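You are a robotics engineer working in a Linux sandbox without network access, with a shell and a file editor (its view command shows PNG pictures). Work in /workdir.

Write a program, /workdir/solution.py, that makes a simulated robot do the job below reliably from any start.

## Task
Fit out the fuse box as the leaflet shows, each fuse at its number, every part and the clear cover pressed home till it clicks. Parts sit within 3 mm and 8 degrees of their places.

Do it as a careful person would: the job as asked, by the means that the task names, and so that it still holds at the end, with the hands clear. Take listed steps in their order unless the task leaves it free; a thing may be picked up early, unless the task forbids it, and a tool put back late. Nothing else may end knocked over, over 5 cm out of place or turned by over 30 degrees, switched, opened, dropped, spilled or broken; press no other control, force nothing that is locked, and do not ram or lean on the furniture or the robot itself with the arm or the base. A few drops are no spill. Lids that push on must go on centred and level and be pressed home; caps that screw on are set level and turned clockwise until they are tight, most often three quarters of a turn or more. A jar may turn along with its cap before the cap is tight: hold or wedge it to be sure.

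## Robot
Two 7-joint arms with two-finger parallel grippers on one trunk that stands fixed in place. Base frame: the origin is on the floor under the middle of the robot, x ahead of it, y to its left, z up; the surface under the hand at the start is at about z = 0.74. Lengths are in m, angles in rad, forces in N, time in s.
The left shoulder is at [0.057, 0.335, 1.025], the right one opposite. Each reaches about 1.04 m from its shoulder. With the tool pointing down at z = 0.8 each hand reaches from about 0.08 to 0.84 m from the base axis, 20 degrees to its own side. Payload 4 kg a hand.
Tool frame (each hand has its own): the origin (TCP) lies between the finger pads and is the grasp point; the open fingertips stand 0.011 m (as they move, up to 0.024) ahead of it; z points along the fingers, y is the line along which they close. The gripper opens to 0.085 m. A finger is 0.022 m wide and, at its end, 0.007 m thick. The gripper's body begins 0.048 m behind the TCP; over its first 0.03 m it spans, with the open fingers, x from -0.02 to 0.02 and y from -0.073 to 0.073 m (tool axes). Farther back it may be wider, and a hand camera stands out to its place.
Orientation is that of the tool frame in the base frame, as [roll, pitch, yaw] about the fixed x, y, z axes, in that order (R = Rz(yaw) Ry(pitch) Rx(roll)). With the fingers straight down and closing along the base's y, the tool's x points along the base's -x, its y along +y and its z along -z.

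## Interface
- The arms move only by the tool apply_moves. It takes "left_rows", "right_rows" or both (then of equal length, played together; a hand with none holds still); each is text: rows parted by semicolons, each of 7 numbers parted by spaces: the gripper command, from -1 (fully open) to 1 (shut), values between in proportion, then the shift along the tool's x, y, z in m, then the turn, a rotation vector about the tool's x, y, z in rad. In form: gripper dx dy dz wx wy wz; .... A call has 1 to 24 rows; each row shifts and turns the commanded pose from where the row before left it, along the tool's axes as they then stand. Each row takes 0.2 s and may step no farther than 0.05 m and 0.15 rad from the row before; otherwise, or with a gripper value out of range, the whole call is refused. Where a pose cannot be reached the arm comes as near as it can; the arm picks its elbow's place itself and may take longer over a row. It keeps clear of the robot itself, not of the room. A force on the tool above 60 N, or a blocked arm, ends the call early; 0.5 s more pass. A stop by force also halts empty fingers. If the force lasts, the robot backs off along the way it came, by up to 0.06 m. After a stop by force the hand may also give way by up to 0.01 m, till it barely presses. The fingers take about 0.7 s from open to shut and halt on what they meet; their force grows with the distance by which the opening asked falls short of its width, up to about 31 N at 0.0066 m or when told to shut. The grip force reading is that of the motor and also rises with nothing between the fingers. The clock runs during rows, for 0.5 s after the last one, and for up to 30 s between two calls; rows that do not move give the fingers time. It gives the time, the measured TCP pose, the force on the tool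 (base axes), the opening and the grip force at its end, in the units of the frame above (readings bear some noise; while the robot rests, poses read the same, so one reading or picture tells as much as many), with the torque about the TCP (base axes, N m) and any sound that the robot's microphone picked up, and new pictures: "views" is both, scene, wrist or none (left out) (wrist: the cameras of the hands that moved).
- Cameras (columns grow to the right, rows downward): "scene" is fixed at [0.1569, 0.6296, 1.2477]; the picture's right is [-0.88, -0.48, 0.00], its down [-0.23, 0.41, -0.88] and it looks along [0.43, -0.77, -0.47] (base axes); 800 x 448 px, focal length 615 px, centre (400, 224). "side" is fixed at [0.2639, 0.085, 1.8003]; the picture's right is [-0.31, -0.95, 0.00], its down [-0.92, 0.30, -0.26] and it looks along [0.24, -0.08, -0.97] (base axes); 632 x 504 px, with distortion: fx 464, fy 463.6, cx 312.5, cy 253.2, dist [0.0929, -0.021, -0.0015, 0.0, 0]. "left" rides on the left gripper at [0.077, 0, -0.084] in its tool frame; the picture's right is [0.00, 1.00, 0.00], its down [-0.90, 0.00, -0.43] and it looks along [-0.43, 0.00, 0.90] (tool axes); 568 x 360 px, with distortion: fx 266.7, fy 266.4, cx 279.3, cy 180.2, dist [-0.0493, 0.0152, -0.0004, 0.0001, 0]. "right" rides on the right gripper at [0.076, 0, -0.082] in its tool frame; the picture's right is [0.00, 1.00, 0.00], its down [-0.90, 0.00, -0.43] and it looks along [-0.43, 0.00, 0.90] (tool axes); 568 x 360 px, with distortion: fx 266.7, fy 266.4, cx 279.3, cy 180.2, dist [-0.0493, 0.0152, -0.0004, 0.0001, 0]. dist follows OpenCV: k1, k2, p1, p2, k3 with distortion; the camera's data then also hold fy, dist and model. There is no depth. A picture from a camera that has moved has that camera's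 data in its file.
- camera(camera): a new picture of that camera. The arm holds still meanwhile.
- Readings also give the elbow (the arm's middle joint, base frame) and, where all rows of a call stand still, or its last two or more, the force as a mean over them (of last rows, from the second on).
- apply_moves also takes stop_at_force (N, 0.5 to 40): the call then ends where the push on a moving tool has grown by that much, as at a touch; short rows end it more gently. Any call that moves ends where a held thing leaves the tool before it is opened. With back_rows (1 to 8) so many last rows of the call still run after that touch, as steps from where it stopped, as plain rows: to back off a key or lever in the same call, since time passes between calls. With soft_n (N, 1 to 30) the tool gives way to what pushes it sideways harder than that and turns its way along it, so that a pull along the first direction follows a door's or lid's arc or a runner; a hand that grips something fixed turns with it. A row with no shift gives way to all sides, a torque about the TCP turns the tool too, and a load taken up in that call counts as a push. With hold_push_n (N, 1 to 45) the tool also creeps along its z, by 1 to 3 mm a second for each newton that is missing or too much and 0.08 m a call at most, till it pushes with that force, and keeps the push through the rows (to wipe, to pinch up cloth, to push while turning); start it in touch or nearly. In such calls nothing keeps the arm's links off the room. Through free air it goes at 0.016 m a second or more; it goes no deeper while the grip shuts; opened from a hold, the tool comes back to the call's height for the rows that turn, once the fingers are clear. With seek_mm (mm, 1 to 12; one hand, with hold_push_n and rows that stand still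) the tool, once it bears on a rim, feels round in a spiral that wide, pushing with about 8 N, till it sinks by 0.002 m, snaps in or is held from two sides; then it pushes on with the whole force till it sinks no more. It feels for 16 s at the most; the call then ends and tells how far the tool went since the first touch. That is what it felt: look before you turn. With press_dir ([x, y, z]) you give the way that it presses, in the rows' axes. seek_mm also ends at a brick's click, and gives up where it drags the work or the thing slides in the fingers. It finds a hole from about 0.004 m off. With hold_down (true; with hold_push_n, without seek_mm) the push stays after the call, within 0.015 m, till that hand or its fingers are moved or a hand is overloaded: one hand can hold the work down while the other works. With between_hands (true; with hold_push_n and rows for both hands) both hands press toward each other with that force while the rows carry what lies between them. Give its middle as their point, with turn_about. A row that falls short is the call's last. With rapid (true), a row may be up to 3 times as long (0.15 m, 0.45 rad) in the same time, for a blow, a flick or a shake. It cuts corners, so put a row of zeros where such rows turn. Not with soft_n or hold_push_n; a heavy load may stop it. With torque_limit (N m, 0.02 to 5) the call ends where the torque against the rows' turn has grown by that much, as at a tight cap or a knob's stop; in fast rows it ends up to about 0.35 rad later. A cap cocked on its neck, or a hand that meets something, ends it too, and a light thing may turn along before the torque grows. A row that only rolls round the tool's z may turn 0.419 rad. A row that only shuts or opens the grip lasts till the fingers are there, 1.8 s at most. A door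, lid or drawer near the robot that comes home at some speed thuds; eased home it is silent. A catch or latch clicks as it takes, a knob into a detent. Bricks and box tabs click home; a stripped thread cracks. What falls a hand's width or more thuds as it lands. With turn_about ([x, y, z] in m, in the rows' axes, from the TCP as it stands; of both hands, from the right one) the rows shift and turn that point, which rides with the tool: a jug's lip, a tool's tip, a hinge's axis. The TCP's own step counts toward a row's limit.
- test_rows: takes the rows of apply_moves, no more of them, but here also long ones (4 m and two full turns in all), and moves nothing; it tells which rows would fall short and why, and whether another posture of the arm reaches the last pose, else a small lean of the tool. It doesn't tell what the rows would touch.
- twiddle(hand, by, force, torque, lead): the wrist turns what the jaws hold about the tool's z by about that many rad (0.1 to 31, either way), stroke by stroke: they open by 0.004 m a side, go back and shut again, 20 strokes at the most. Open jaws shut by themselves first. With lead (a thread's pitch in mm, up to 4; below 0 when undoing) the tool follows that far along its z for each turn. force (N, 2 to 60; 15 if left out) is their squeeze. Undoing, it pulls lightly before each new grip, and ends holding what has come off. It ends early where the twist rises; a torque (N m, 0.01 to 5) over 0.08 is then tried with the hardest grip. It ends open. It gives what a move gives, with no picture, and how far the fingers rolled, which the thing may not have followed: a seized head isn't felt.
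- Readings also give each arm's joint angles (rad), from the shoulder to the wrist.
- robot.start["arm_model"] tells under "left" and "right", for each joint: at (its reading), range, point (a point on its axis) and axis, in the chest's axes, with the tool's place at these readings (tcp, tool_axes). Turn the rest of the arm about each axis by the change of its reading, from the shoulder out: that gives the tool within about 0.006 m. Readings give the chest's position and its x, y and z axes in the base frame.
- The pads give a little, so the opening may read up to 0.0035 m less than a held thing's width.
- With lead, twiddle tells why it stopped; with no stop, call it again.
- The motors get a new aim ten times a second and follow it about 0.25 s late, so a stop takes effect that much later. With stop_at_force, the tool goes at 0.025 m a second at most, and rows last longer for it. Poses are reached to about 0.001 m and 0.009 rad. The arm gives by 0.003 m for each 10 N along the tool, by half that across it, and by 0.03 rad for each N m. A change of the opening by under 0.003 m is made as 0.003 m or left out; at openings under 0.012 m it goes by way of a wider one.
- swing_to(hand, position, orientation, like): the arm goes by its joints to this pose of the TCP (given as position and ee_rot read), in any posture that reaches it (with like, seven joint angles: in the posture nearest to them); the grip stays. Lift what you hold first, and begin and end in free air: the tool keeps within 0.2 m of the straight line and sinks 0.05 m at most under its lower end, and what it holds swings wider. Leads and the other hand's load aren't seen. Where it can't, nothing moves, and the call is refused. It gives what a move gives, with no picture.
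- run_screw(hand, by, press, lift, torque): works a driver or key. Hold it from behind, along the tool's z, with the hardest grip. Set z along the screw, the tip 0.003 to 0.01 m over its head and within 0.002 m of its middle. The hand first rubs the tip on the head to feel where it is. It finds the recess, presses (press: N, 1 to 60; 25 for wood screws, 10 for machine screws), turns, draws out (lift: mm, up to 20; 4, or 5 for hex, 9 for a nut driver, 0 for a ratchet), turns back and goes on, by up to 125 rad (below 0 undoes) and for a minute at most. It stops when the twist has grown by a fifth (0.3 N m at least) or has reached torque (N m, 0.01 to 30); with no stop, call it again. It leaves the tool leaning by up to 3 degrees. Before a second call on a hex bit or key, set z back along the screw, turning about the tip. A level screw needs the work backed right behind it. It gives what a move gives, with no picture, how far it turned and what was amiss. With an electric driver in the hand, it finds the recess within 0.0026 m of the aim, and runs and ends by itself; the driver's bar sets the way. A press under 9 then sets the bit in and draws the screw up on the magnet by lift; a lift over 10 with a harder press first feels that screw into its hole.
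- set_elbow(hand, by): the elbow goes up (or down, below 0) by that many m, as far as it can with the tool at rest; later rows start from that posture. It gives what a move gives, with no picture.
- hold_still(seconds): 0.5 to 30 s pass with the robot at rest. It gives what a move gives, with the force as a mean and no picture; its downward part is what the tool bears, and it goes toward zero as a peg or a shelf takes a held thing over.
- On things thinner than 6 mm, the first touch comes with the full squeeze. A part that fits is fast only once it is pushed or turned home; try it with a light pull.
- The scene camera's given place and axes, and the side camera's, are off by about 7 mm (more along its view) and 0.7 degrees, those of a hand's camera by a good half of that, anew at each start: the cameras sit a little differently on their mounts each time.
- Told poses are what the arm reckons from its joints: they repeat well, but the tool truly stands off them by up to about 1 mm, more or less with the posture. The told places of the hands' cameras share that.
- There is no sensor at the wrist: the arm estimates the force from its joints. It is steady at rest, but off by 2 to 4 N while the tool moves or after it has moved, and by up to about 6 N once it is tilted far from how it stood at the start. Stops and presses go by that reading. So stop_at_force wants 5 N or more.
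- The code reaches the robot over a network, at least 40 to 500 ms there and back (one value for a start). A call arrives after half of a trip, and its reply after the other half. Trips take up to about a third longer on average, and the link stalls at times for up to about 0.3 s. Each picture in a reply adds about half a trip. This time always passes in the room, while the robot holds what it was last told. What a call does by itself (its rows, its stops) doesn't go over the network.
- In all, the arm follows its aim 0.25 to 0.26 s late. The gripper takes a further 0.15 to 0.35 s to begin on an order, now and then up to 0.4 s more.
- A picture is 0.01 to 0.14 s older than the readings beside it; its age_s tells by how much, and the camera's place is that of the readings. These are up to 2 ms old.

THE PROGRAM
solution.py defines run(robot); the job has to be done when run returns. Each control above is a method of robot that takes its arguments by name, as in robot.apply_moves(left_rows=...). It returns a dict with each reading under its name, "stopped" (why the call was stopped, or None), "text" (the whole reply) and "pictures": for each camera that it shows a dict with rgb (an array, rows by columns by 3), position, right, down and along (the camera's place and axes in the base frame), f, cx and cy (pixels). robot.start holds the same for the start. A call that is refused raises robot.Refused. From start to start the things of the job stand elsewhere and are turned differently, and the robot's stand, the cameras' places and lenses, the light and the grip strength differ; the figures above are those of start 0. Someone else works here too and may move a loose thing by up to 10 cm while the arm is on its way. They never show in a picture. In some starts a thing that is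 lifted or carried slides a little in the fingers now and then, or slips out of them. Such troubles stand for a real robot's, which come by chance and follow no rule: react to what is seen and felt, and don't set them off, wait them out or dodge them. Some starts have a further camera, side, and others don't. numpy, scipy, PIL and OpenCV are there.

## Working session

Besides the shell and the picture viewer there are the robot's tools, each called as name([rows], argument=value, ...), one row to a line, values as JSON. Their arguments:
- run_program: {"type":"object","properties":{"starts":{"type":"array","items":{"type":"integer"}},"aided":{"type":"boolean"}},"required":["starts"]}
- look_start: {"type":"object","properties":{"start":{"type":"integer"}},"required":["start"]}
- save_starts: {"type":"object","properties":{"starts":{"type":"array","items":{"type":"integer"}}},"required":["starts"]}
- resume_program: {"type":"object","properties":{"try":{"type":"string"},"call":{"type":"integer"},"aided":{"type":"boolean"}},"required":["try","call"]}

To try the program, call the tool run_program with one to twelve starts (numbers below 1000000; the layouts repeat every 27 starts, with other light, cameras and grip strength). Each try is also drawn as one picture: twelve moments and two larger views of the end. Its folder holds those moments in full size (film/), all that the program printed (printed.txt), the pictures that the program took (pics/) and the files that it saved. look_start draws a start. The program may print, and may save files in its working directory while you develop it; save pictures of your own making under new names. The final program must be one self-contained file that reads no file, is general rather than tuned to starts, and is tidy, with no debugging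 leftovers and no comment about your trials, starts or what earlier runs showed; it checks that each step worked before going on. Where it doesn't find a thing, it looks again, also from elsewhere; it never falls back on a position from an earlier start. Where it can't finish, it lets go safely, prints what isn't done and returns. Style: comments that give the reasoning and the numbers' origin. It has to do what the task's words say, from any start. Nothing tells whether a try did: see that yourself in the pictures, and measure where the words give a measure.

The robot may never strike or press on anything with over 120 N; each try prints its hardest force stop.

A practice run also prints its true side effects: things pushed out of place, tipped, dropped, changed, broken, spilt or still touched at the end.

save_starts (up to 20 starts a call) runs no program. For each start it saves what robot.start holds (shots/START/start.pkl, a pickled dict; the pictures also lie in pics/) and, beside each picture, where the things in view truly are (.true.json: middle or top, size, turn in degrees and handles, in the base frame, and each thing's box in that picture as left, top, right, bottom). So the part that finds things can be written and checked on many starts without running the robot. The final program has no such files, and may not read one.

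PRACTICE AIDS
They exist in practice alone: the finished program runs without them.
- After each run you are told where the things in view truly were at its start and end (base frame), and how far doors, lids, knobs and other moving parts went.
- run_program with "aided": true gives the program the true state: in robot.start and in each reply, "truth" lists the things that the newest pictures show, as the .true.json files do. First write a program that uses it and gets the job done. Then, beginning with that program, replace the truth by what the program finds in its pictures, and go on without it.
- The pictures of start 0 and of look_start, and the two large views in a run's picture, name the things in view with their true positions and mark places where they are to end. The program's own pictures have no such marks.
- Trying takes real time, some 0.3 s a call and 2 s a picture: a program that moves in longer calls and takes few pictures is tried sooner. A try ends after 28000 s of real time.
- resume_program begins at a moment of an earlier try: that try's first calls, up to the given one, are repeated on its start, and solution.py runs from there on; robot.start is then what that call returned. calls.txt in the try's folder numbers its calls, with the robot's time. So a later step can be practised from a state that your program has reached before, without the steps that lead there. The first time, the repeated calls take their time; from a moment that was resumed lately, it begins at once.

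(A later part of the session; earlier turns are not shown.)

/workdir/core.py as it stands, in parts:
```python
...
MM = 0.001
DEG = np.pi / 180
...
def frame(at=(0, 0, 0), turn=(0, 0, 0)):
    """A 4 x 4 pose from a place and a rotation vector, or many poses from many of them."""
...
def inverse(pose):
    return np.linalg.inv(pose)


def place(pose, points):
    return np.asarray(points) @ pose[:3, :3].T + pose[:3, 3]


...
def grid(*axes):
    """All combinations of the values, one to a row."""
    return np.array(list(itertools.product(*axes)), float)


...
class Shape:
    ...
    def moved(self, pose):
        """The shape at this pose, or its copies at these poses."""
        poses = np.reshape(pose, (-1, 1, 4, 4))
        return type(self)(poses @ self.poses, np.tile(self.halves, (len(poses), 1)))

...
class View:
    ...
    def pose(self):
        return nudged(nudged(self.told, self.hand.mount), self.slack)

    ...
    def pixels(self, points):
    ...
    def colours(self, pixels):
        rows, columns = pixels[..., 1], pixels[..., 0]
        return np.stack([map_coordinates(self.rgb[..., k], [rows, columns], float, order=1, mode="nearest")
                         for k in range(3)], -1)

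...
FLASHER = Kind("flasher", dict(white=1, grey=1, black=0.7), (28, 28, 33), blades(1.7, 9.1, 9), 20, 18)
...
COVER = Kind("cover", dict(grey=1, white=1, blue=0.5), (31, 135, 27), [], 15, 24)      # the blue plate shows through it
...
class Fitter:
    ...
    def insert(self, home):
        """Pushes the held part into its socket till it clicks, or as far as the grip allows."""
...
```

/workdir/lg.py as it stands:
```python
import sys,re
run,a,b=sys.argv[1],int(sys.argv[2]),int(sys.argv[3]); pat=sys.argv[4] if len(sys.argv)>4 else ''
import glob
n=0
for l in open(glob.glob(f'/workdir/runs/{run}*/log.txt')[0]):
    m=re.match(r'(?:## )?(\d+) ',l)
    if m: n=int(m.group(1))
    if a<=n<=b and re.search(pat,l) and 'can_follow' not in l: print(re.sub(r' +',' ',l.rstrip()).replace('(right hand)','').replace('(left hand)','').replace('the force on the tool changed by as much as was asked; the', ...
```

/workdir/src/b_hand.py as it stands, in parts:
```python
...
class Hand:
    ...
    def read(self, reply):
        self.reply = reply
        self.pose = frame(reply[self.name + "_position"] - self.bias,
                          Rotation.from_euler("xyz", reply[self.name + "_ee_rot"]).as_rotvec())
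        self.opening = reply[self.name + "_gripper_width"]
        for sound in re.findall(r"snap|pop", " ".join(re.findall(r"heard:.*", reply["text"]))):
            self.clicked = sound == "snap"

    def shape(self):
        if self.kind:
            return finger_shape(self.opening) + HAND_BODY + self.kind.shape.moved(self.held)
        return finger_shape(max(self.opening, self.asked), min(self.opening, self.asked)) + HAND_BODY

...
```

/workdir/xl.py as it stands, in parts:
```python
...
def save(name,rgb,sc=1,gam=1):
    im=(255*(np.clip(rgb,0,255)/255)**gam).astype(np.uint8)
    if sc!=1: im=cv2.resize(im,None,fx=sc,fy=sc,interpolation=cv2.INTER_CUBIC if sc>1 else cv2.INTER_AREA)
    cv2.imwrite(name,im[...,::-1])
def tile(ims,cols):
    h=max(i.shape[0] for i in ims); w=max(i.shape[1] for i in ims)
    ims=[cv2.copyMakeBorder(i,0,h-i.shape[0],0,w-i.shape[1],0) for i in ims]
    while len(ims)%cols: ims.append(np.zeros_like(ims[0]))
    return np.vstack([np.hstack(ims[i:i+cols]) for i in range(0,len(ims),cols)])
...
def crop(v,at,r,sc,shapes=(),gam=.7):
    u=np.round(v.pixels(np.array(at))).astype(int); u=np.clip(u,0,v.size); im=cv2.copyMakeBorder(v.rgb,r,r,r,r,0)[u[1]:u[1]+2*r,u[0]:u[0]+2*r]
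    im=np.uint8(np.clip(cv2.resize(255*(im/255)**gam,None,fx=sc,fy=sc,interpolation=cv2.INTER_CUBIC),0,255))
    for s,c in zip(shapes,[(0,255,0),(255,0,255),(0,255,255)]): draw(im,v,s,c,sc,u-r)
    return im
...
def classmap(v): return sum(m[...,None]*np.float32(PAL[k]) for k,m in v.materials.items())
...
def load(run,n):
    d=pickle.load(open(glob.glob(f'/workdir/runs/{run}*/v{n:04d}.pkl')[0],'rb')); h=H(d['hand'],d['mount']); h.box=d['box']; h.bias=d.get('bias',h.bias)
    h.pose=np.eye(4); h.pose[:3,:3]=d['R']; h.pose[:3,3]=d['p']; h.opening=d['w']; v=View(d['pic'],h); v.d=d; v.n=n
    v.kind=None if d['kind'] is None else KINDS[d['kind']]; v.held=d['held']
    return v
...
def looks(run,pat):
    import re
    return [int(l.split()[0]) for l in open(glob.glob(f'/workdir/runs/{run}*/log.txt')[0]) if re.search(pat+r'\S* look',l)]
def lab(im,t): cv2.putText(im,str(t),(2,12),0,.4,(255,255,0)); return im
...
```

```bash
cd /workdir && cat > tmp/m2.py <<'EOF'
import sys; sys.path.insert(0,'/workdir')
from xl import *
run='034_start58'; ims=[]
for n in looks(run,'insert'):
    v=load(run,n); P=v.tool@v.held
    ims.append(lab(crop(v,P[:3,3],70,2,[v.kind.shape.moved(P)]),f'{n}'))
save('tmp/a.png',tile(ims[:18],6))
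EOF
python tmp/m2.py; python lg.py 034_start58 840 862 | cut -c1-150
```

```text
840 1291s persist/fetch/lay_down/first_reached l 24 [423.1 51.8 831.5] w19.5 F [-1. -2. -1.] [ 0.8 0.6 0.2 1.8 -0.1 0.8 -0.7]
841 1295s persist/fetch/lay_down/first_reached l 13 [397.4 -28.5 795.1] w19.5 F [-2. -1. -2.] [ 0.6 0.8 -0.3 1.7 0.3 0.8 0.5]
842 1296s persist/fetch/lay_down l 1 [395.6 -27. 772. ] w19.5 F [-1. -2. -2.]
843 1298s persist/fetch/lay_down/touch_down l 6 6 [397.2 -27.8 764.7] w19.5 F [-1. -0. -2.] in row 6 : TOUCH c
844 1299s persist/fetch/lay_down/let_go l 1 [397.2 -27.8 764.7] w27.6 F [-1. -0. -3.]
845 1300s persist/fetch/lay_down/let_go/rise l 3 [396.7 -28.1 820.2] w27.6 F [ 0. -0. -2.]
846 persist/fetch/lay_down look
 new yellow 20 A fuse [396.6 -27.4 742.3] flat head 3 cant 0 q 0.92 cr 0
848 1305s persist/pick/appr/park l 17 [ 420.8 500.1 1001.6] w27.6 F [-0. -2. -1.] [-0.2 0.3 0.4 1.7 -0.1 1.2 -0.2]
850 1308s persist/pick/appr r 10 [399.1 -94.8 788.6] w32.1 F [-2. -0. 1.] [-0.7 1.3 -1. 2.1 -0.3 0.2 2.1]
851 1309s persist/pick/approach r 1 [400.5 -94.1 788.7] w32.1 F [-2. -0. 1.]
852 persist/pick/approach look
 track True yellow 20 A fuse [398. -27.5 742.3] flat head 1 cant 0 q 0.92 cr 0 moved [ 1.5 -0. -0. ] 1.1
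 chosen axis 0 off 0 lean 60 tilt -0 open 32 tiplow 739.9 aside -7 at [398.5 -46.9 761.2]
853 1310s persist/pick r 2 [398.3 -47.2 766.8] w32.1 F [-1. -1. 0.]
854 1312s persist/pick/touch_down r 6 6 [398.7 -47.2 761. ] w32.1 F [ 0. -1. 2.] in row 6 : TOUCH
855 1313s persist/pick/take r 1 [398.5 -47.2 761.4] w19.5 F [0. 0. 2.]
856 1314s persist/pick/take/draw_up r 1 14 [398. -47. 773.5] w19.5 F [-1. -0. -0.]
857 1315s persist/pick/take/draw_up/rise r 2 [397.9 -47. 805.9] w19.5 F [-1. -1. 0.]
860 1321s persist/insert/first_reached r 22 [436.8 5.5 834.3] w19.5 F [-1. 0. -0.] foot [-109.8 -8.1 37.3] [ 0.5 0.6 0. 1.9 -1. 0.6 -1.1]
861 persist/insert look
```

View /workdir/tmp/a.png

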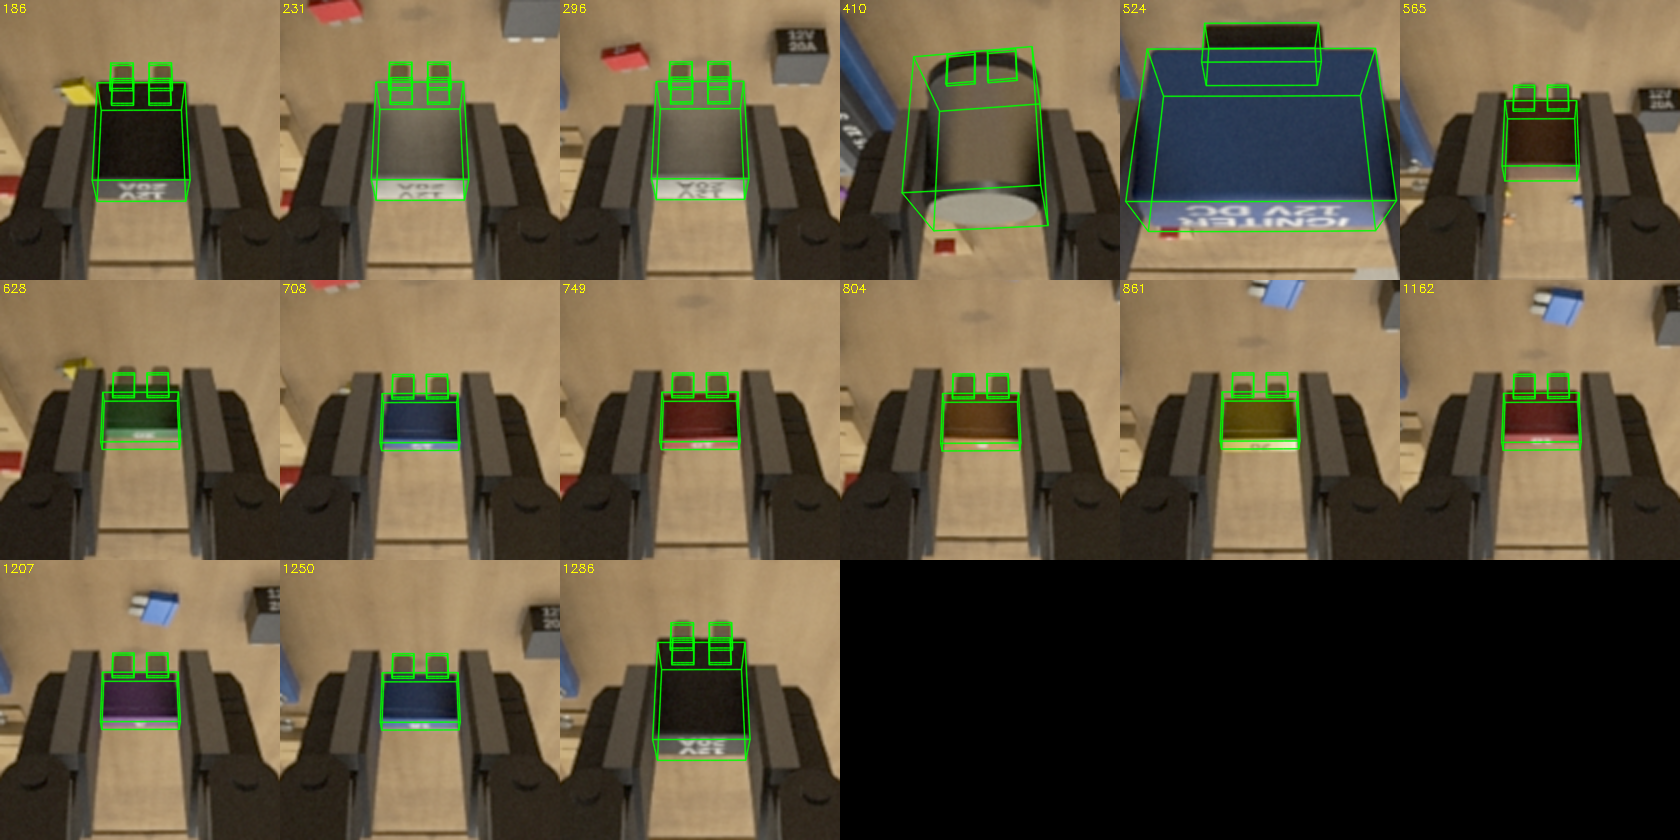

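```bash
cd /workdir && cat > tmp/m3.py <<'EOF'
import sys; sys.path.insert(0,'/workdir')
from xl import *
run='034_start58'; ims=[]
for sh in (0,1):
  for n in (628,804,861,1207):
    v=load(run,n); P=v.tool@v.held
    ims.append(lab(crop(v,P[:3,3],36,5,[v.kind.shape.moved(P)] if sh else []),f'{n}'))
save('tmp/a.png',tile(ims,4))
v=load(run,861); P=v.tool@v.held; print(place(inverse(P),v.eye)*1e3, P[:3,:3])
EOF
python tmp/m3.py; python lg.py 034_start58 626 640 | cut -c1-150
```

```text
[  0.49 128.74  53.87] [[-1.  0. -0.]
 [-0. -1.  0.]
 [-0.  0.  1.]]
627 976s persist/insert/first_reached r 22 [438. 69.9 834.1] w19.5 F [-1. -0. 1.] foot [-108.7 56.5 37.1] [ 0.9 0.7 0.5 1.8 -1.3 0.8 -1.1]
628 persist/insert look
630 978s persist/insert/first_reached r 3 [546.8 69.6 835.7] w19.5 F [-1. 0. -0.] foot [-0.1 56.6 38.8] [ 0.8 0.9 0.5 1.5 -1.1 1. -1.3]
631 979s persist/insert r 3 [546.4 67.8 806.7] w19.5 F [-0. -0. 0.] foot [-0.6 54.6 9.6]
632 981s persist/insert r 1 [545.7 69.1 807.2] w19.5 F [-0. 0. -0.] foot [-1.1 56.1 10.3]
633 982s persist/insert/push r 6 7 [546. 69.1 804. ] w19.5 F [-2. -2. 7.] foot [-0.8 56.2 7.1]
634 984s persist/insert/push r 6 14 [546.4 69.2 798.2] w19.5 F [1. 1. 9.] foot [-0.2 56.4 1.4] heard: snap
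635 986s persist/let_go r 1 [546.5 69.1 798.2] w27.6 F [0. 1. 0.]
636 987s persist/let_go/rise r 2 [545.6 69.1 812.7] w27.6 F [-0. -0. 1.]
637 989s persist/press r 4 [547.4 88.3 834.2] w0.0 F [-0. 0. -1.]
638 989s persist/press r 1 [546.3 88.3 813.8] w0.0 F [-1. 1. 1.]
639 991s persist/press/push r 6 16 [545.4 86.8 807.9] w0.0 F [-1. -0. 16.]
640 992s persist/press/rise r 2 [545.1 87.3 850.2] w0.0 F [-0. 1. 0.]
## 640 t=992 cpu=125 real=1586 green 30 A fuse is home
 grips left 16 1.1 axis 0 off 0 lean 0 tilt 0 open 32 tiplow 740.5 aside 0 0.1s
```

View /workdir/tmp/a.png

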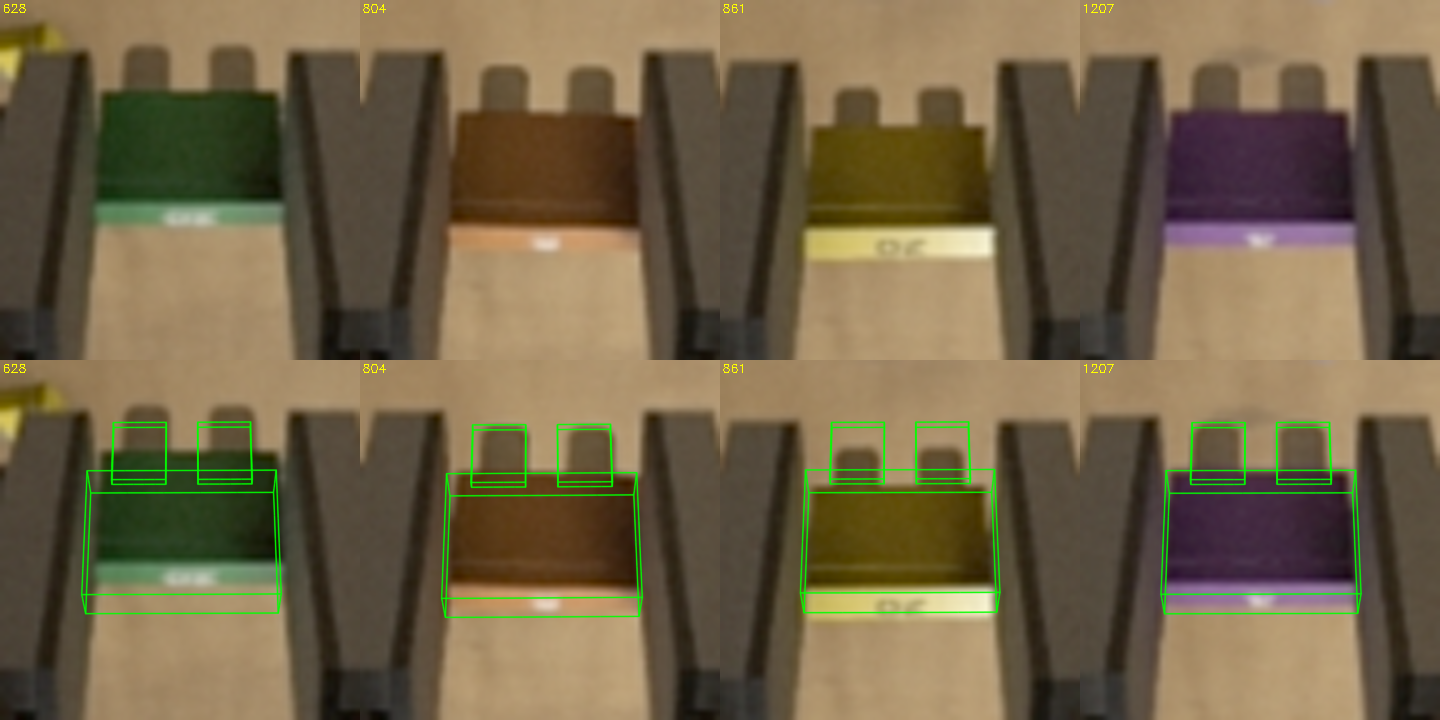

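```bash
cd /workdir && cat > tmp/m4.py <<'EOF'
import sys; sys.path.insert(0,'/workdir')
from xl import *
import collections,re
def shift_in_hand(view,kind,pose):
    across,up=view.tool[:3,1],pose[:3,2]
    near=np.cross(up,across); near*=np.sign(near@(view.eye-pose[:3,3]))
    slides,turns=grid(np.arange(-8,8,.2)*MM,np.arange(-30,31,1.5)*DEG).T
    axis=np.cross(near,up)
    moves=frame(pose[:3,3]+np.outer(slides,up),np.outer(turns,axis))
    pts=np.array([across*x*kind.width+near*y*kind.thickness/2+up*z*kind.height/2 for y,z in ((1,-1),(1,1),(-1,1)) for x in np.linspace(-.3,.3,7)*(.4 if kind is FLASHER else 1)])
    px=view.pixels(pts@moves[:,:3,:3].transpose(0,2,1)+moves[:,None,:3,3])
    ch=np.log(view.colours(px+(0,1))+15)-np.log(view.colours(px-(0,1))+15)
    st=np.linalg.norm(np.median(ch.reshape(len(slides),3,7,3),2),axis=-1)
    sc=np.sqrt(st).sum(1); k=sc.argmax()
    return slides[k],turns[k],sc[k],moves[k]@frame(-pose[:3,3])@pose
R=collections.defaultdict(list); ims=[]
for d in sorted(glob.glob('/workdir/runs/034_start*')):
    run=d.split('/')[-1]; L=open(d+'/log.txt').read()
    for n in looks(run,'insert'):
        v=load(run,n); k=v.kind
        if k is COVER: continue
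        P=v.tool@v.held; sh,th,q,Q=shift_in_hand(v,k,P)
        rest=L.split(f'\n{n} ')[1].split('##')[0]; pushes=len(re.findall(r'insert/push r \d+ 7 ',rest)); wig=rest.count('wiggle')
        key=k.name.split()[-1] if 'fuse' in k.name else k.name
        R[key].append((sh*1e3,th/DEG,q,pushes,wig,int(run.split('start')[1]),n))
for k,r in sorted(R.items()):
    r=np.array(r); m=np.median(r,0); print(k,len(r),'median',m[:3],'mad',1.48*np.median(abs(r-m),0)[:3],'first-time',(r[:,4]==0).mean())
    for x in r:
        if k!='diode' and (abs(x[0]-m[0])>1.6 or abs(x[1]-m[1])>4 or x[3]>1): print('    ',x)
EOF
python tmp/m4.py
```

```text
black relay 24 median [-3.   17.25  3.27] mad [ 0.89 16.65  0.26] first-time 0.75
     [ -6.    30.     3.73   1.     0.    55.   136.  ]
     [ -2.4    0.     3.45   1.     0.    55.   272.  ]
     [ -5.    28.5    3.15   1.     0.    56.   139.  ]
     [ -5.    28.5    3.47   1.     0.    56.   275.  ]
     [ -2.4   28.5    3.21   1.     0.    58.   186.  ]
     [  -1.6     3.      3.22    1.      0.     58.   1286.  ]
     [ -2.6    3.     3.22   1.     0.    60.   131.  ]
     [ -2.4    6.     3.12   1.     0.    60.   375.  ]
     [ -4.4   24.     3.13   1.     0.    61.   130.  ]
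     [ -3.6   10.5    3.45   1.     0.    61.   292.  ]
     [ -3.    24.     3.44   1.     1.    62.   122.  ]
     [ -1.6    7.5    3.65   1.     0.    62.   291.  ]
     [ -2.8   24.     3.56   1.     0.    63.   133.  ]
     [ -3.    24.     3.56   1.     0.    63.   329.  ]
     [ -3.2    3.     3.44   1.     1.    64.   154.  ]
     [ -5.4   30.     3.71   1.     1.    64.   305.  ]
     [ -2.4    3.     2.94   1.     1.    68.   135.  ]
     [ -4.8   28.5    2.92   1.     1.    68.   316.  ]
     [ -2.4    0.     3.16   1.     0.    74.   131.  ]
     [ -2.2    1.5    3.16   1.     0.    74.   294.  ]
     [ -3.6   28.5    3.33   1.     0.    77.   130.  ]
     [ -2.2    6.     3.39   1.     0.    77.   300.  ]
     [ -3.2    3.     2.78   1.     1.    80.   133.  ]
     [ -6.2   30.     3.02   1.     0.    80.   313.  ]
diode 33 median [-2.2   0.    2.84] mad [0.59 2.22 0.16] first-time 0.0
flasher 12 median [-1.6   3.    2.78] mad [1.48 0.   0.49] first-time 0.5833333333333334
     [ -4.2    3.     2.65   1.     3.    55.   335.  ]
     [ -3.6    4.5    2.39   1.     0.    61.   325.  ]
     [ -1.6   -4.5    3.12   1.     2.    62.   407.  ]
     [  0.2   -6.     2.43   1.     0.    63.   416.  ]
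     [  0.8   -6.     2.45   1.     0.    68.   388.  ]
     [  0.     3.     3.04   1.     1.    77.   364.  ]
fuse 99 median [-2.6  -6.    2.86] mad [2.07 6.66 0.17] first-time 0.5858585858585859
     [ -4.4   -9.     3.07   1.     1.    55.   536.  ]
     [ -5.8   22.5    2.89   1.     1.    55.   627.  ]
     [ -5.4   21.     2.94   1.     1.    55.   668.  ]
     [ -4.4   21.     2.99   1.     1.    55.   693.  ]
     [ -5.2   21.     2.75   1.     0.    55.   747.  ]
     [ -5.4   22.5    2.94   1.     0.    56.   527.  ]
     [ -4.2   22.5    2.91   1.     1.    56.   666.  ]
     [ -4.8   25.5    3.02   1.     1.    56.   711.  ]
     [ -4.6   22.5    2.87   1.     1.    56.   760.  ]
     [ -4.8   21.     3.02   1.     0.    58.   628.  ]
     [  0.2 -10.5   2.8   1.    0.   58.  708. ]
     [ -2.2   21.     2.92   2.     4.    58.   749.  ]
     [ -2.6   18.     3.01   2.     4.    58.   804.  ]
     [ -2.2   18.     4.01   2.     3.    58.   861.  ]
     [  -3.4    21.      2.81    1.      0.     58.   1162.  ]
     [  -2.8    21.      2.77    1.      0.     58.   1207.  ]
     [   0.     -9.      2.88    1.      0.     58.   1250.  ]
     [ -1.4  -12.     2.62   1.     0.    60.   589.  ]
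     [ -1.8  -12.     2.68   1.     0.    60.   636.  ]
     [ -4.2   21.     2.77   1.     0.    60.   683.  ]
     [ -5.    22.5    3.03   1.     0.    60.   740.  ]
     [ -5.4   22.5    2.87   1.     0.    60.   780.  ]
     [  -3.     21.      2.67    1.      0.     60.   1012.  ]
     [  -1.8   -10.5     2.59    1.      0.     60.   1059.  ]
     [  -1.   -10.5    2.9    1.     0.    60.  1105. ]
     [ -5.    21.     2.71   1.     0.    61.   876.  ]
     [ -5.    21.     2.97   1.     0.    61.   922.  ]
     [ -1.    -7.5    2.72   1.     1.    62.   896.  ]
     [  -3.2    19.5     2.73    1.      0.     62.   1086.  ]
     [  -3.8    18.      2.67    1.      1.     62.   1132.  ]
     [  -1.    -10.5     2.95    1.      1.     62.   1184.  ]
     [  -1.2   -12.      2.84    1.      0.     62.   1230.  ]
     [  -1.4    19.5     2.94    4.      4.     62.   1276.  ]
     [  -1.     -9.      2.86    1.      0.     62.   1318.  ]
     [ -0.2   -9.     2.81   1.     0.    63.   736.  ]
     [ -4.    21.     2.68   1.     0.    63.   762.  ]
     [ -3.4   19.5    2.74   1.     0.    63.   809.  ]
     [ -0.8   -9.     2.71   1.     0.    63.   840.  ]
     [ -0.6  -9.    2.7   1.    0.   63.  899. ]
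     [ -2.   -10.5    2.83   0.     0.    63.   945.  ]
     [ -0.4   -9.     2.73   1.     1.    63.   966.  ]
     [ -4.8   22.5    2.97   1.     1.    64.   744.  ]
     [ -4.6  21.    2.9   0.    0.   64.  882. ]
     [ -5.8   21.     2.99   1.     0.    64.   930.  ]
     [ -5.2   19.5    3.02   1.     1.    64.   954.  ]
     [ -4.4   22.5    3.15   1.     0.    64.   999.  ]
     [  -5.    22.5    3.1    1.     0.    64.  1041. ]
     [  -5.     22.5     2.93    1.      0.     64.   1125.  ]
     [ -1.8  -13.5    2.53   1.     1.    68.   797.  ]
     [ -1.2  -10.5    2.64   1.     0.    68.   920.  ]
     [ -4.4   22.5    2.35   1.     0.    68.   982.  ]
     [  -5.     21.      2.56    1.      0.     68.   1028.  ]
     [  -2.   -10.5    2.5    1.     1.    68.  1068. ]
     [  -1.8  -10.5    2.3    1.     0.    68.  1118. ]
     [  -2.6   -12.      2.47    1.      0.     68.   1162.  ]
     [ -4.    24.     2.92   1.     1.    74.   943.  ]
     [ -4.2   21.     2.87   1.     1.    74.   993.  ]
     [  -0.6    -6.      2.75    1.      1.     74.   1043.  ]
     [  -4.     21.      2.71    1.      1.     74.   1091.  ]
     [ -1.    -9.     2.95   0.     0.    77.   529.  ]
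     [ -3.8   21.     2.84   1.     0.    77.   563.  ]
     [ -0.4   -9.     2.93   1.     0.    77.   628.  ]
     [ -3.8   24.     2.97   1.     1.    77.   782.  ]
     [ -4.4  22.5   2.9   1.    0.   77.  865. ]
     [  -1.     -6.      2.77    1.      1.     77.   1022.  ]
     [  -0.6   -10.5     2.92    1.      1.     77.   1098.  ]
     [ -5.    22.5    2.51   1.     0.    80.   806.  ]
     [ -5.6   22.5    2.86   1.     1.    80.   869.  ]
     [ -2.   -10.5    2.65   1.     1.    80.   910.  ]
     [ -2.8  -10.5    2.47   0.     0.    80.   956.  ]
     [ -2.8  -10.5    2.47   1.     1.    80.   997.  ]
igniter 12 median [-3.    3.75  2.6 ] mad [2.22 4.44 0.16] first-time 1.0
     [ -5.2  28.5   2.6   1.    0.   56.  380. ]
     [ -0.6    1.5    2.56   1.     0.    58.   524.  ]
     [ -8.   -9.    2.5   1.    0.   60.  491. ]
     [ -1.4    3.     2.69   1.     0.    61.   375.  ]
     [ -2.    19.5    2.86   1.     0.    63.   473.  ]
     [ -3.    21.     2.72   1.     0.    74.   412.  ]
     [ -7.4  -15.     2.75   1.     0.    77.   421.  ]
     [ -8.     4.5    2.38   1.     0.    80.   450.  ]
white relay 24 median [-1.9   0.    2.36] mad [1.18 2.22 0.21] first-time 0.7083333333333334
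     [ -4.4   27.     2.56   1.     0.    55.   176.  ]
     [ -3.2  21.    2.3   1.    0.   56.  235. ]
     [ -0.2    0.     2.37   1.     0.    58.   231.  ]
     [ -0.2    0.     2.32   1.     0.    58.   296.  ]
     [ -5.8   30.     2.53   1.     0.    61.   189.  ]
     [ -5.8   28.5    2.32   1.     0.    61.   245.  ]
     [ -2.2   -4.5    2.62   1.     0.    62.   238.  ]
     [ -4.    19.5    2.23   1.     0.    74.   181.  ]
     [ -1.6  22.5   2.4   1.    0.   77.  187. ]
     [ -1.8   21.     2.51   1.     1.    77.   244.  ]
```

```bash
cd /workdir && python - <<'EOF'
s=open('tmp/m4.py').read()
i=s.index('def shift_in_hand'); j=s.index('R=collections')
s=s[:i]+'''def shift_in_hand(view,kind,pose):
    across,up=view.tool[:3,1],pose[:3,2]
    near=np.cross(up,across); near*=np.sign(near@(view.eye-pose[:3,3]))
    slides,turns=grid(np.arange(-8,8,.1)*MM,np.arange(-30,21,1)*DEG).T
    axis=np.cross(near,up)
    moves=frame(pose[:3,3]+np.outer(slides,up),np.outer(turns,axis))
    pts=np.array([near*y*kind.thickness/2+up*z*kind.height/2 for y,z in ((1,-1),(1,1),(-1,1))])
    edges=view.pixels(pts@moves[:,:3,:3].transpose(0,2,1)+moves[:,None,:3,3])[...,1]
    rows=np.arange(edges.min()-2,edges.max()+2,.1)
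    cols=view.pixels(pose[:3,3]+np.outer(np.linspace(-.4,.4,17)*kind.width*(.4 if kind is FLASHER else 1),across))[:,0]
    prof=np.median(np.log(view.colours(np.stack(np.meshgrid(cols,rows),-1))+15),1)
    prof=prof-prof.mean(1,keepdims=True)*.6
    sums=np.cumsum(np.r_[[np.zeros(3)],prof-prof.mean(0)],0)
    b=np.pad(np.searchsorted(rows,edges),((0,0),(1,1)),constant_values=(0,len(rows)))
    sc=((np.diff(sums[b],axis=1)**2).sum(-1)/np.maximum(np.diff(b),1)).sum(1); k=sc.argmax()
    return slides[k],turns[k],sc[k]/((prof-prof.mean(0))**2).sum(),moves[k]@frame(-pose[:3,3])@pose
'''+s[j:]
open('tmp/m4.py','w').write(s)
EOF
python tmp/m4.py
```

```text
black relay 24 median [ 7.75 20.    1.24] mad [0.22 0.   0.38] first-time 0.75
     [ -3.     2.     0.97   1.     0.    56.   139.  ]
     [ -2.9    1.     0.97   1.     0.    56.   275.  ]
     [ -1.6    2.     0.97   1.     0.    77.   130.  ]
     [ -1.9    1.     0.97   1.     0.    77.   300.  ]
     [ -3.2    1.     0.97   1.     1.    80.   133.  ]
     [ -3.9    1.     0.97   1.     0.    80.   313.  ]
diode 33 median [-2.1   2.    0.95] mad [1.04 2.96 0.01] first-time 0.0
flasher 12 median [ 7.9  20.    3.52] mad [0.   0.   1.46] first-time 0.5833333333333334
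     [  5.9   20.     7.57   1.     0.    56.   337.  ]
     [  5.8   20.     3.56   1.     0.    63.   416.  ]
     [  6.    20.     4.06   1.     0.    68.   388.  ]
     [  2.8   20.     4.39   1.     0.    74.   356.  ]
fuse 99 median [-1.8  -9.    0.94] mad [0.89 1.48 0.01] first-time 0.5858585858585859
     [ -4.5   -7.     0.96   1.     1.    55.   536.  ]
     [  0.1   -9.     0.92   1.     0.    58.   708.  ]
     [ -0.1   -9.     0.95   2.     4.    58.   749.  ]
     [ -0.3  -9.    0.9   2.    4.   58.  804. ]
     [  1.3  -19.     0.94   2.     3.    58.   861.  ]
     [  -0.    -10.      0.94    1.      0.     58.   1250.  ]
     [  -1.5   -15.      0.91    4.      4.     62.   1276.  ]
     [ -0.    -9.     0.91   1.     0.    63.   736.  ]
     [ -3.9   -9.     0.94   1.     1.    80.   643.  ]
igniter 12 median [ 7.85 20.   14.4 ] mad [0.07 0.   3.17] first-time 1.0
white relay 24 median [-1.35  0.    0.89] mad [1.41 1.48 0.03] first-time 0.7083333333333334
     [  1.    20.     1.08   1.     0.    58.   231.  ]
     [  0.6   20.     1.01   1.     0.    58.   296.  ]
     [ -3.2   -1.     0.87   1.     0.    61.   189.  ]
     [ -2.3   20.     0.88   1.     0.    61.   245.  ]
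     [  0.5   20.     1.72   1.     1.    62.   180.  ]
     [ -1.    20.     1.97   1.     0.    62.   238.  ]
     [ -0.5   20.     1.43   1.     0.    63.   215.  ]
     [  0.8   20.     1.45   1.     0.    63.   277.  ]
     [  7.9   20.     1.02   1.     0.    74.   181.  ]
     [  7.9   20.     1.05   1.     0.    74.   236.  ]
```

```bash
cd /workdir && grep -h "insert.*look truth-model.*fuse" runs/027_start*/log.txt | grep -v cover | sed 's/.*truth-model//; s/  */ /g' | awk 'NR%9==0' | head -14; python - <<'EOF'
import re,glob,numpy as np,collections
np.set_printoptions(suppress=True,precision=2)
R=collections.defaultdict(list)
for f in glob.glob('/workdir/runs/034_start*/log.txt'):
    L=open(f).read()
    for blk,name in re.findall(r'(.*?)## \d+ t=\d+ cpu=\d+ real=\d+ ([^\n]*)\n',L,re.S):
        if not name.endswith('is home'): continue
        ls=[l for l in blk.split('\n') if 'insert' in l and 'foot' in l]
        ft=lambda l:np.array(re.search(r'foot \[(.*?)\]',l).group(1).split(),float)
        first=[i for i,l in enumerate(ls) if re.search(r'push r \d+ 7 ',l)]
        if not first: continue
        aim=ft(ls[first[0]-1]); end=ft(ls[-1]); k=name.split()[-3]
        slot=np.array([0,56-16*round((56-end[1])/16),0]) if k=='fuse' else np.array([68,56-36*round((56-end[1])/36),0]) if k=='relay' else {'flasher':(68,-94,0),'igniter':(36,-146,0),'diode':(0,-98,0),'cover':(0,0,0)}[k]
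        R[k].append(np.r_[(aim-slot)[:2],end-slot,len(first),sum('wiggle' in l for l in ls)])
for k,r in R.items():
    r=np.array(r); print(k,len(r),'aim',r[:,:2].mean(0),r[:,:2].std(0),'end',r[:,2:5].mean(0),r[:,2:5].std(0),'tries',np.bincount(r[:,5].astype(int)),'wiggles',np.bincount(r[:,6].astype(int)))
r=np.array(R['fuse']); print('first-time aim',r[r[:,6]==0,:2].mean(0),'others',r[r[:,6]>0,:2].mean(0), 'end others',r[r[:,6]>0,2:4].mean(0))
EOF
```

```text
 [-0. 0.1 -0.2] yellow twenty amp fuse yaw -91.0 tilt 2 | model yaw 180 tilt 0
 [ 0.7 -0.5 -0. ] green thirty amp fuse yaw 89.0 tilt 2 | model yaw 179 tilt 0
 [ 0. -3.4 1.2] red ten amp fuse yaw -90.0 tilt 15 | model yaw -180 tilt 1
 [-1.2 -0.1 -1.1] purple three amp fuse yaw -90.0 tilt 2 | model yaw 179 tilt 0
 [ 0.2 0.2 -1.2] red ten amp fuse yaw -90.0 tilt 2 | model yaw 180 tilt 0
 [-0. 0.2 -0.6] blue fifteen amp fuse yaw -90.0 tilt 2 | model yaw 180 tilt 0
 [ 0.4 -1.1 -0.5] yellow twenty amp fuse yaw -90.0 tilt 2 | model yaw -180 tilt 0
 [-0.5 0. 0.6] green thirty amp fuse yaw -90.0 tilt 2 | model yaw 180 tilt 0
 [-0.6 -0.3 0.1] red ten amp fuse yaw -90.0 tilt 1 | model yaw 180 tilt 0
 [ 0. -0.5 0.1] green thirty amp fuse yaw -90.0 tilt 2 | model yaw 180 tilt 0
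 [ 0.6 -0.4 -1.2] purple three amp fuse yaw -90.0 tilt 2 | model yaw 180 tilt 0
 [-1.2 -1.5 -0.7] red ten amp fuse yaw -90.0 tilt 3 | model yaw 180 tilt 0
 [-1.2 -0.6 -1.5] yellow twenty amp fuse yaw -89.0 tilt 1 | model yaw 180 tilt 0
 [0.5 0.9 0.9] red ten amp fuse yaw -90.0 tilt 2 | model yaw 180 tilt 1
relay 48 aim [-0.53  0.06] [0.45 0.46] end [0.24 0.12 2.59] [0.41 0.42 0.78] tries [ 0 48] wiggles [35 13]
flasher 12 aim [-0.64  0.02] [0.23 0.5 ] end [0.48 0.17 3.18] [0.4  0.33 0.89] tries [ 0 12] wiggles [7 2 1 2]
igniter 12 aim [-0.34  0.29] [0.68 0.35] end [0.37 0.05 7.46] [0.43 0.45 1.66] tries [ 0 12] wiggles [12]
diode 12 aim [-0.28  0.03] [0.4  0.33] end [0.79 1.07 3.5 ] [0.47 0.49 0.94] tries [0 2 4 4 2] wiggles [0 1 1 0 6 0 2 1 1]
fuse 93 aim [-0.4   0.09] [0.43 0.49] end [ 0.19 -0.05  1.81] [0.38 0.37 0.56] tries [ 0 91  2] wiggles [54 37  0  0  2]
cover 10 aim [-0.31 -0.18] [0.42 0.57] end [ 0.21 -0.15 -7.39] [0.31 0.32 0.66] tries [ 0 10] wiggles [9 0 1]
first-time aim [-0.43  0.07] others [-0.35  0.12] end others [ 0.17 -0.03]
```

```bash
cd /workdir && cat > tmp/m5.py <<'EOF'
import sys; sys.path.insert(0,'/workdir')
from xl import *
ims=[]
for run,n in (('034_start58',903),('034_start58',914),('034_start80',16),('034_start64',19)):
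    v=load(run,n); box=load(run,130 if n<100 and run!='034_start64' else n if n>100 else 154).hand.box if 0 else None
    ims+= [v.rgb, np.uint8(classmap(v)/255)]
save('tmp/a.png',tile(ims,2),1.3)
EOF
ls runs/034_start80/v00* | head -5; ls runs/034_start64/v00* | head -5; python tmp/m5.py
```

```text
runs/034_start80/v0010.pkl
runs/034_start80/v0013.pkl
runs/034_start80/v0016.pkl
runs/034_start80/v0019.pkl
runs/034_start80/v0022.pkl
runs/034_start64/v0010.pkl
runs/034_start64/v0013.pkl
runs/034_start64/v0016.pkl
runs/034_start64/v0019.pkl
runs/034_start64/v0022.pkl
```

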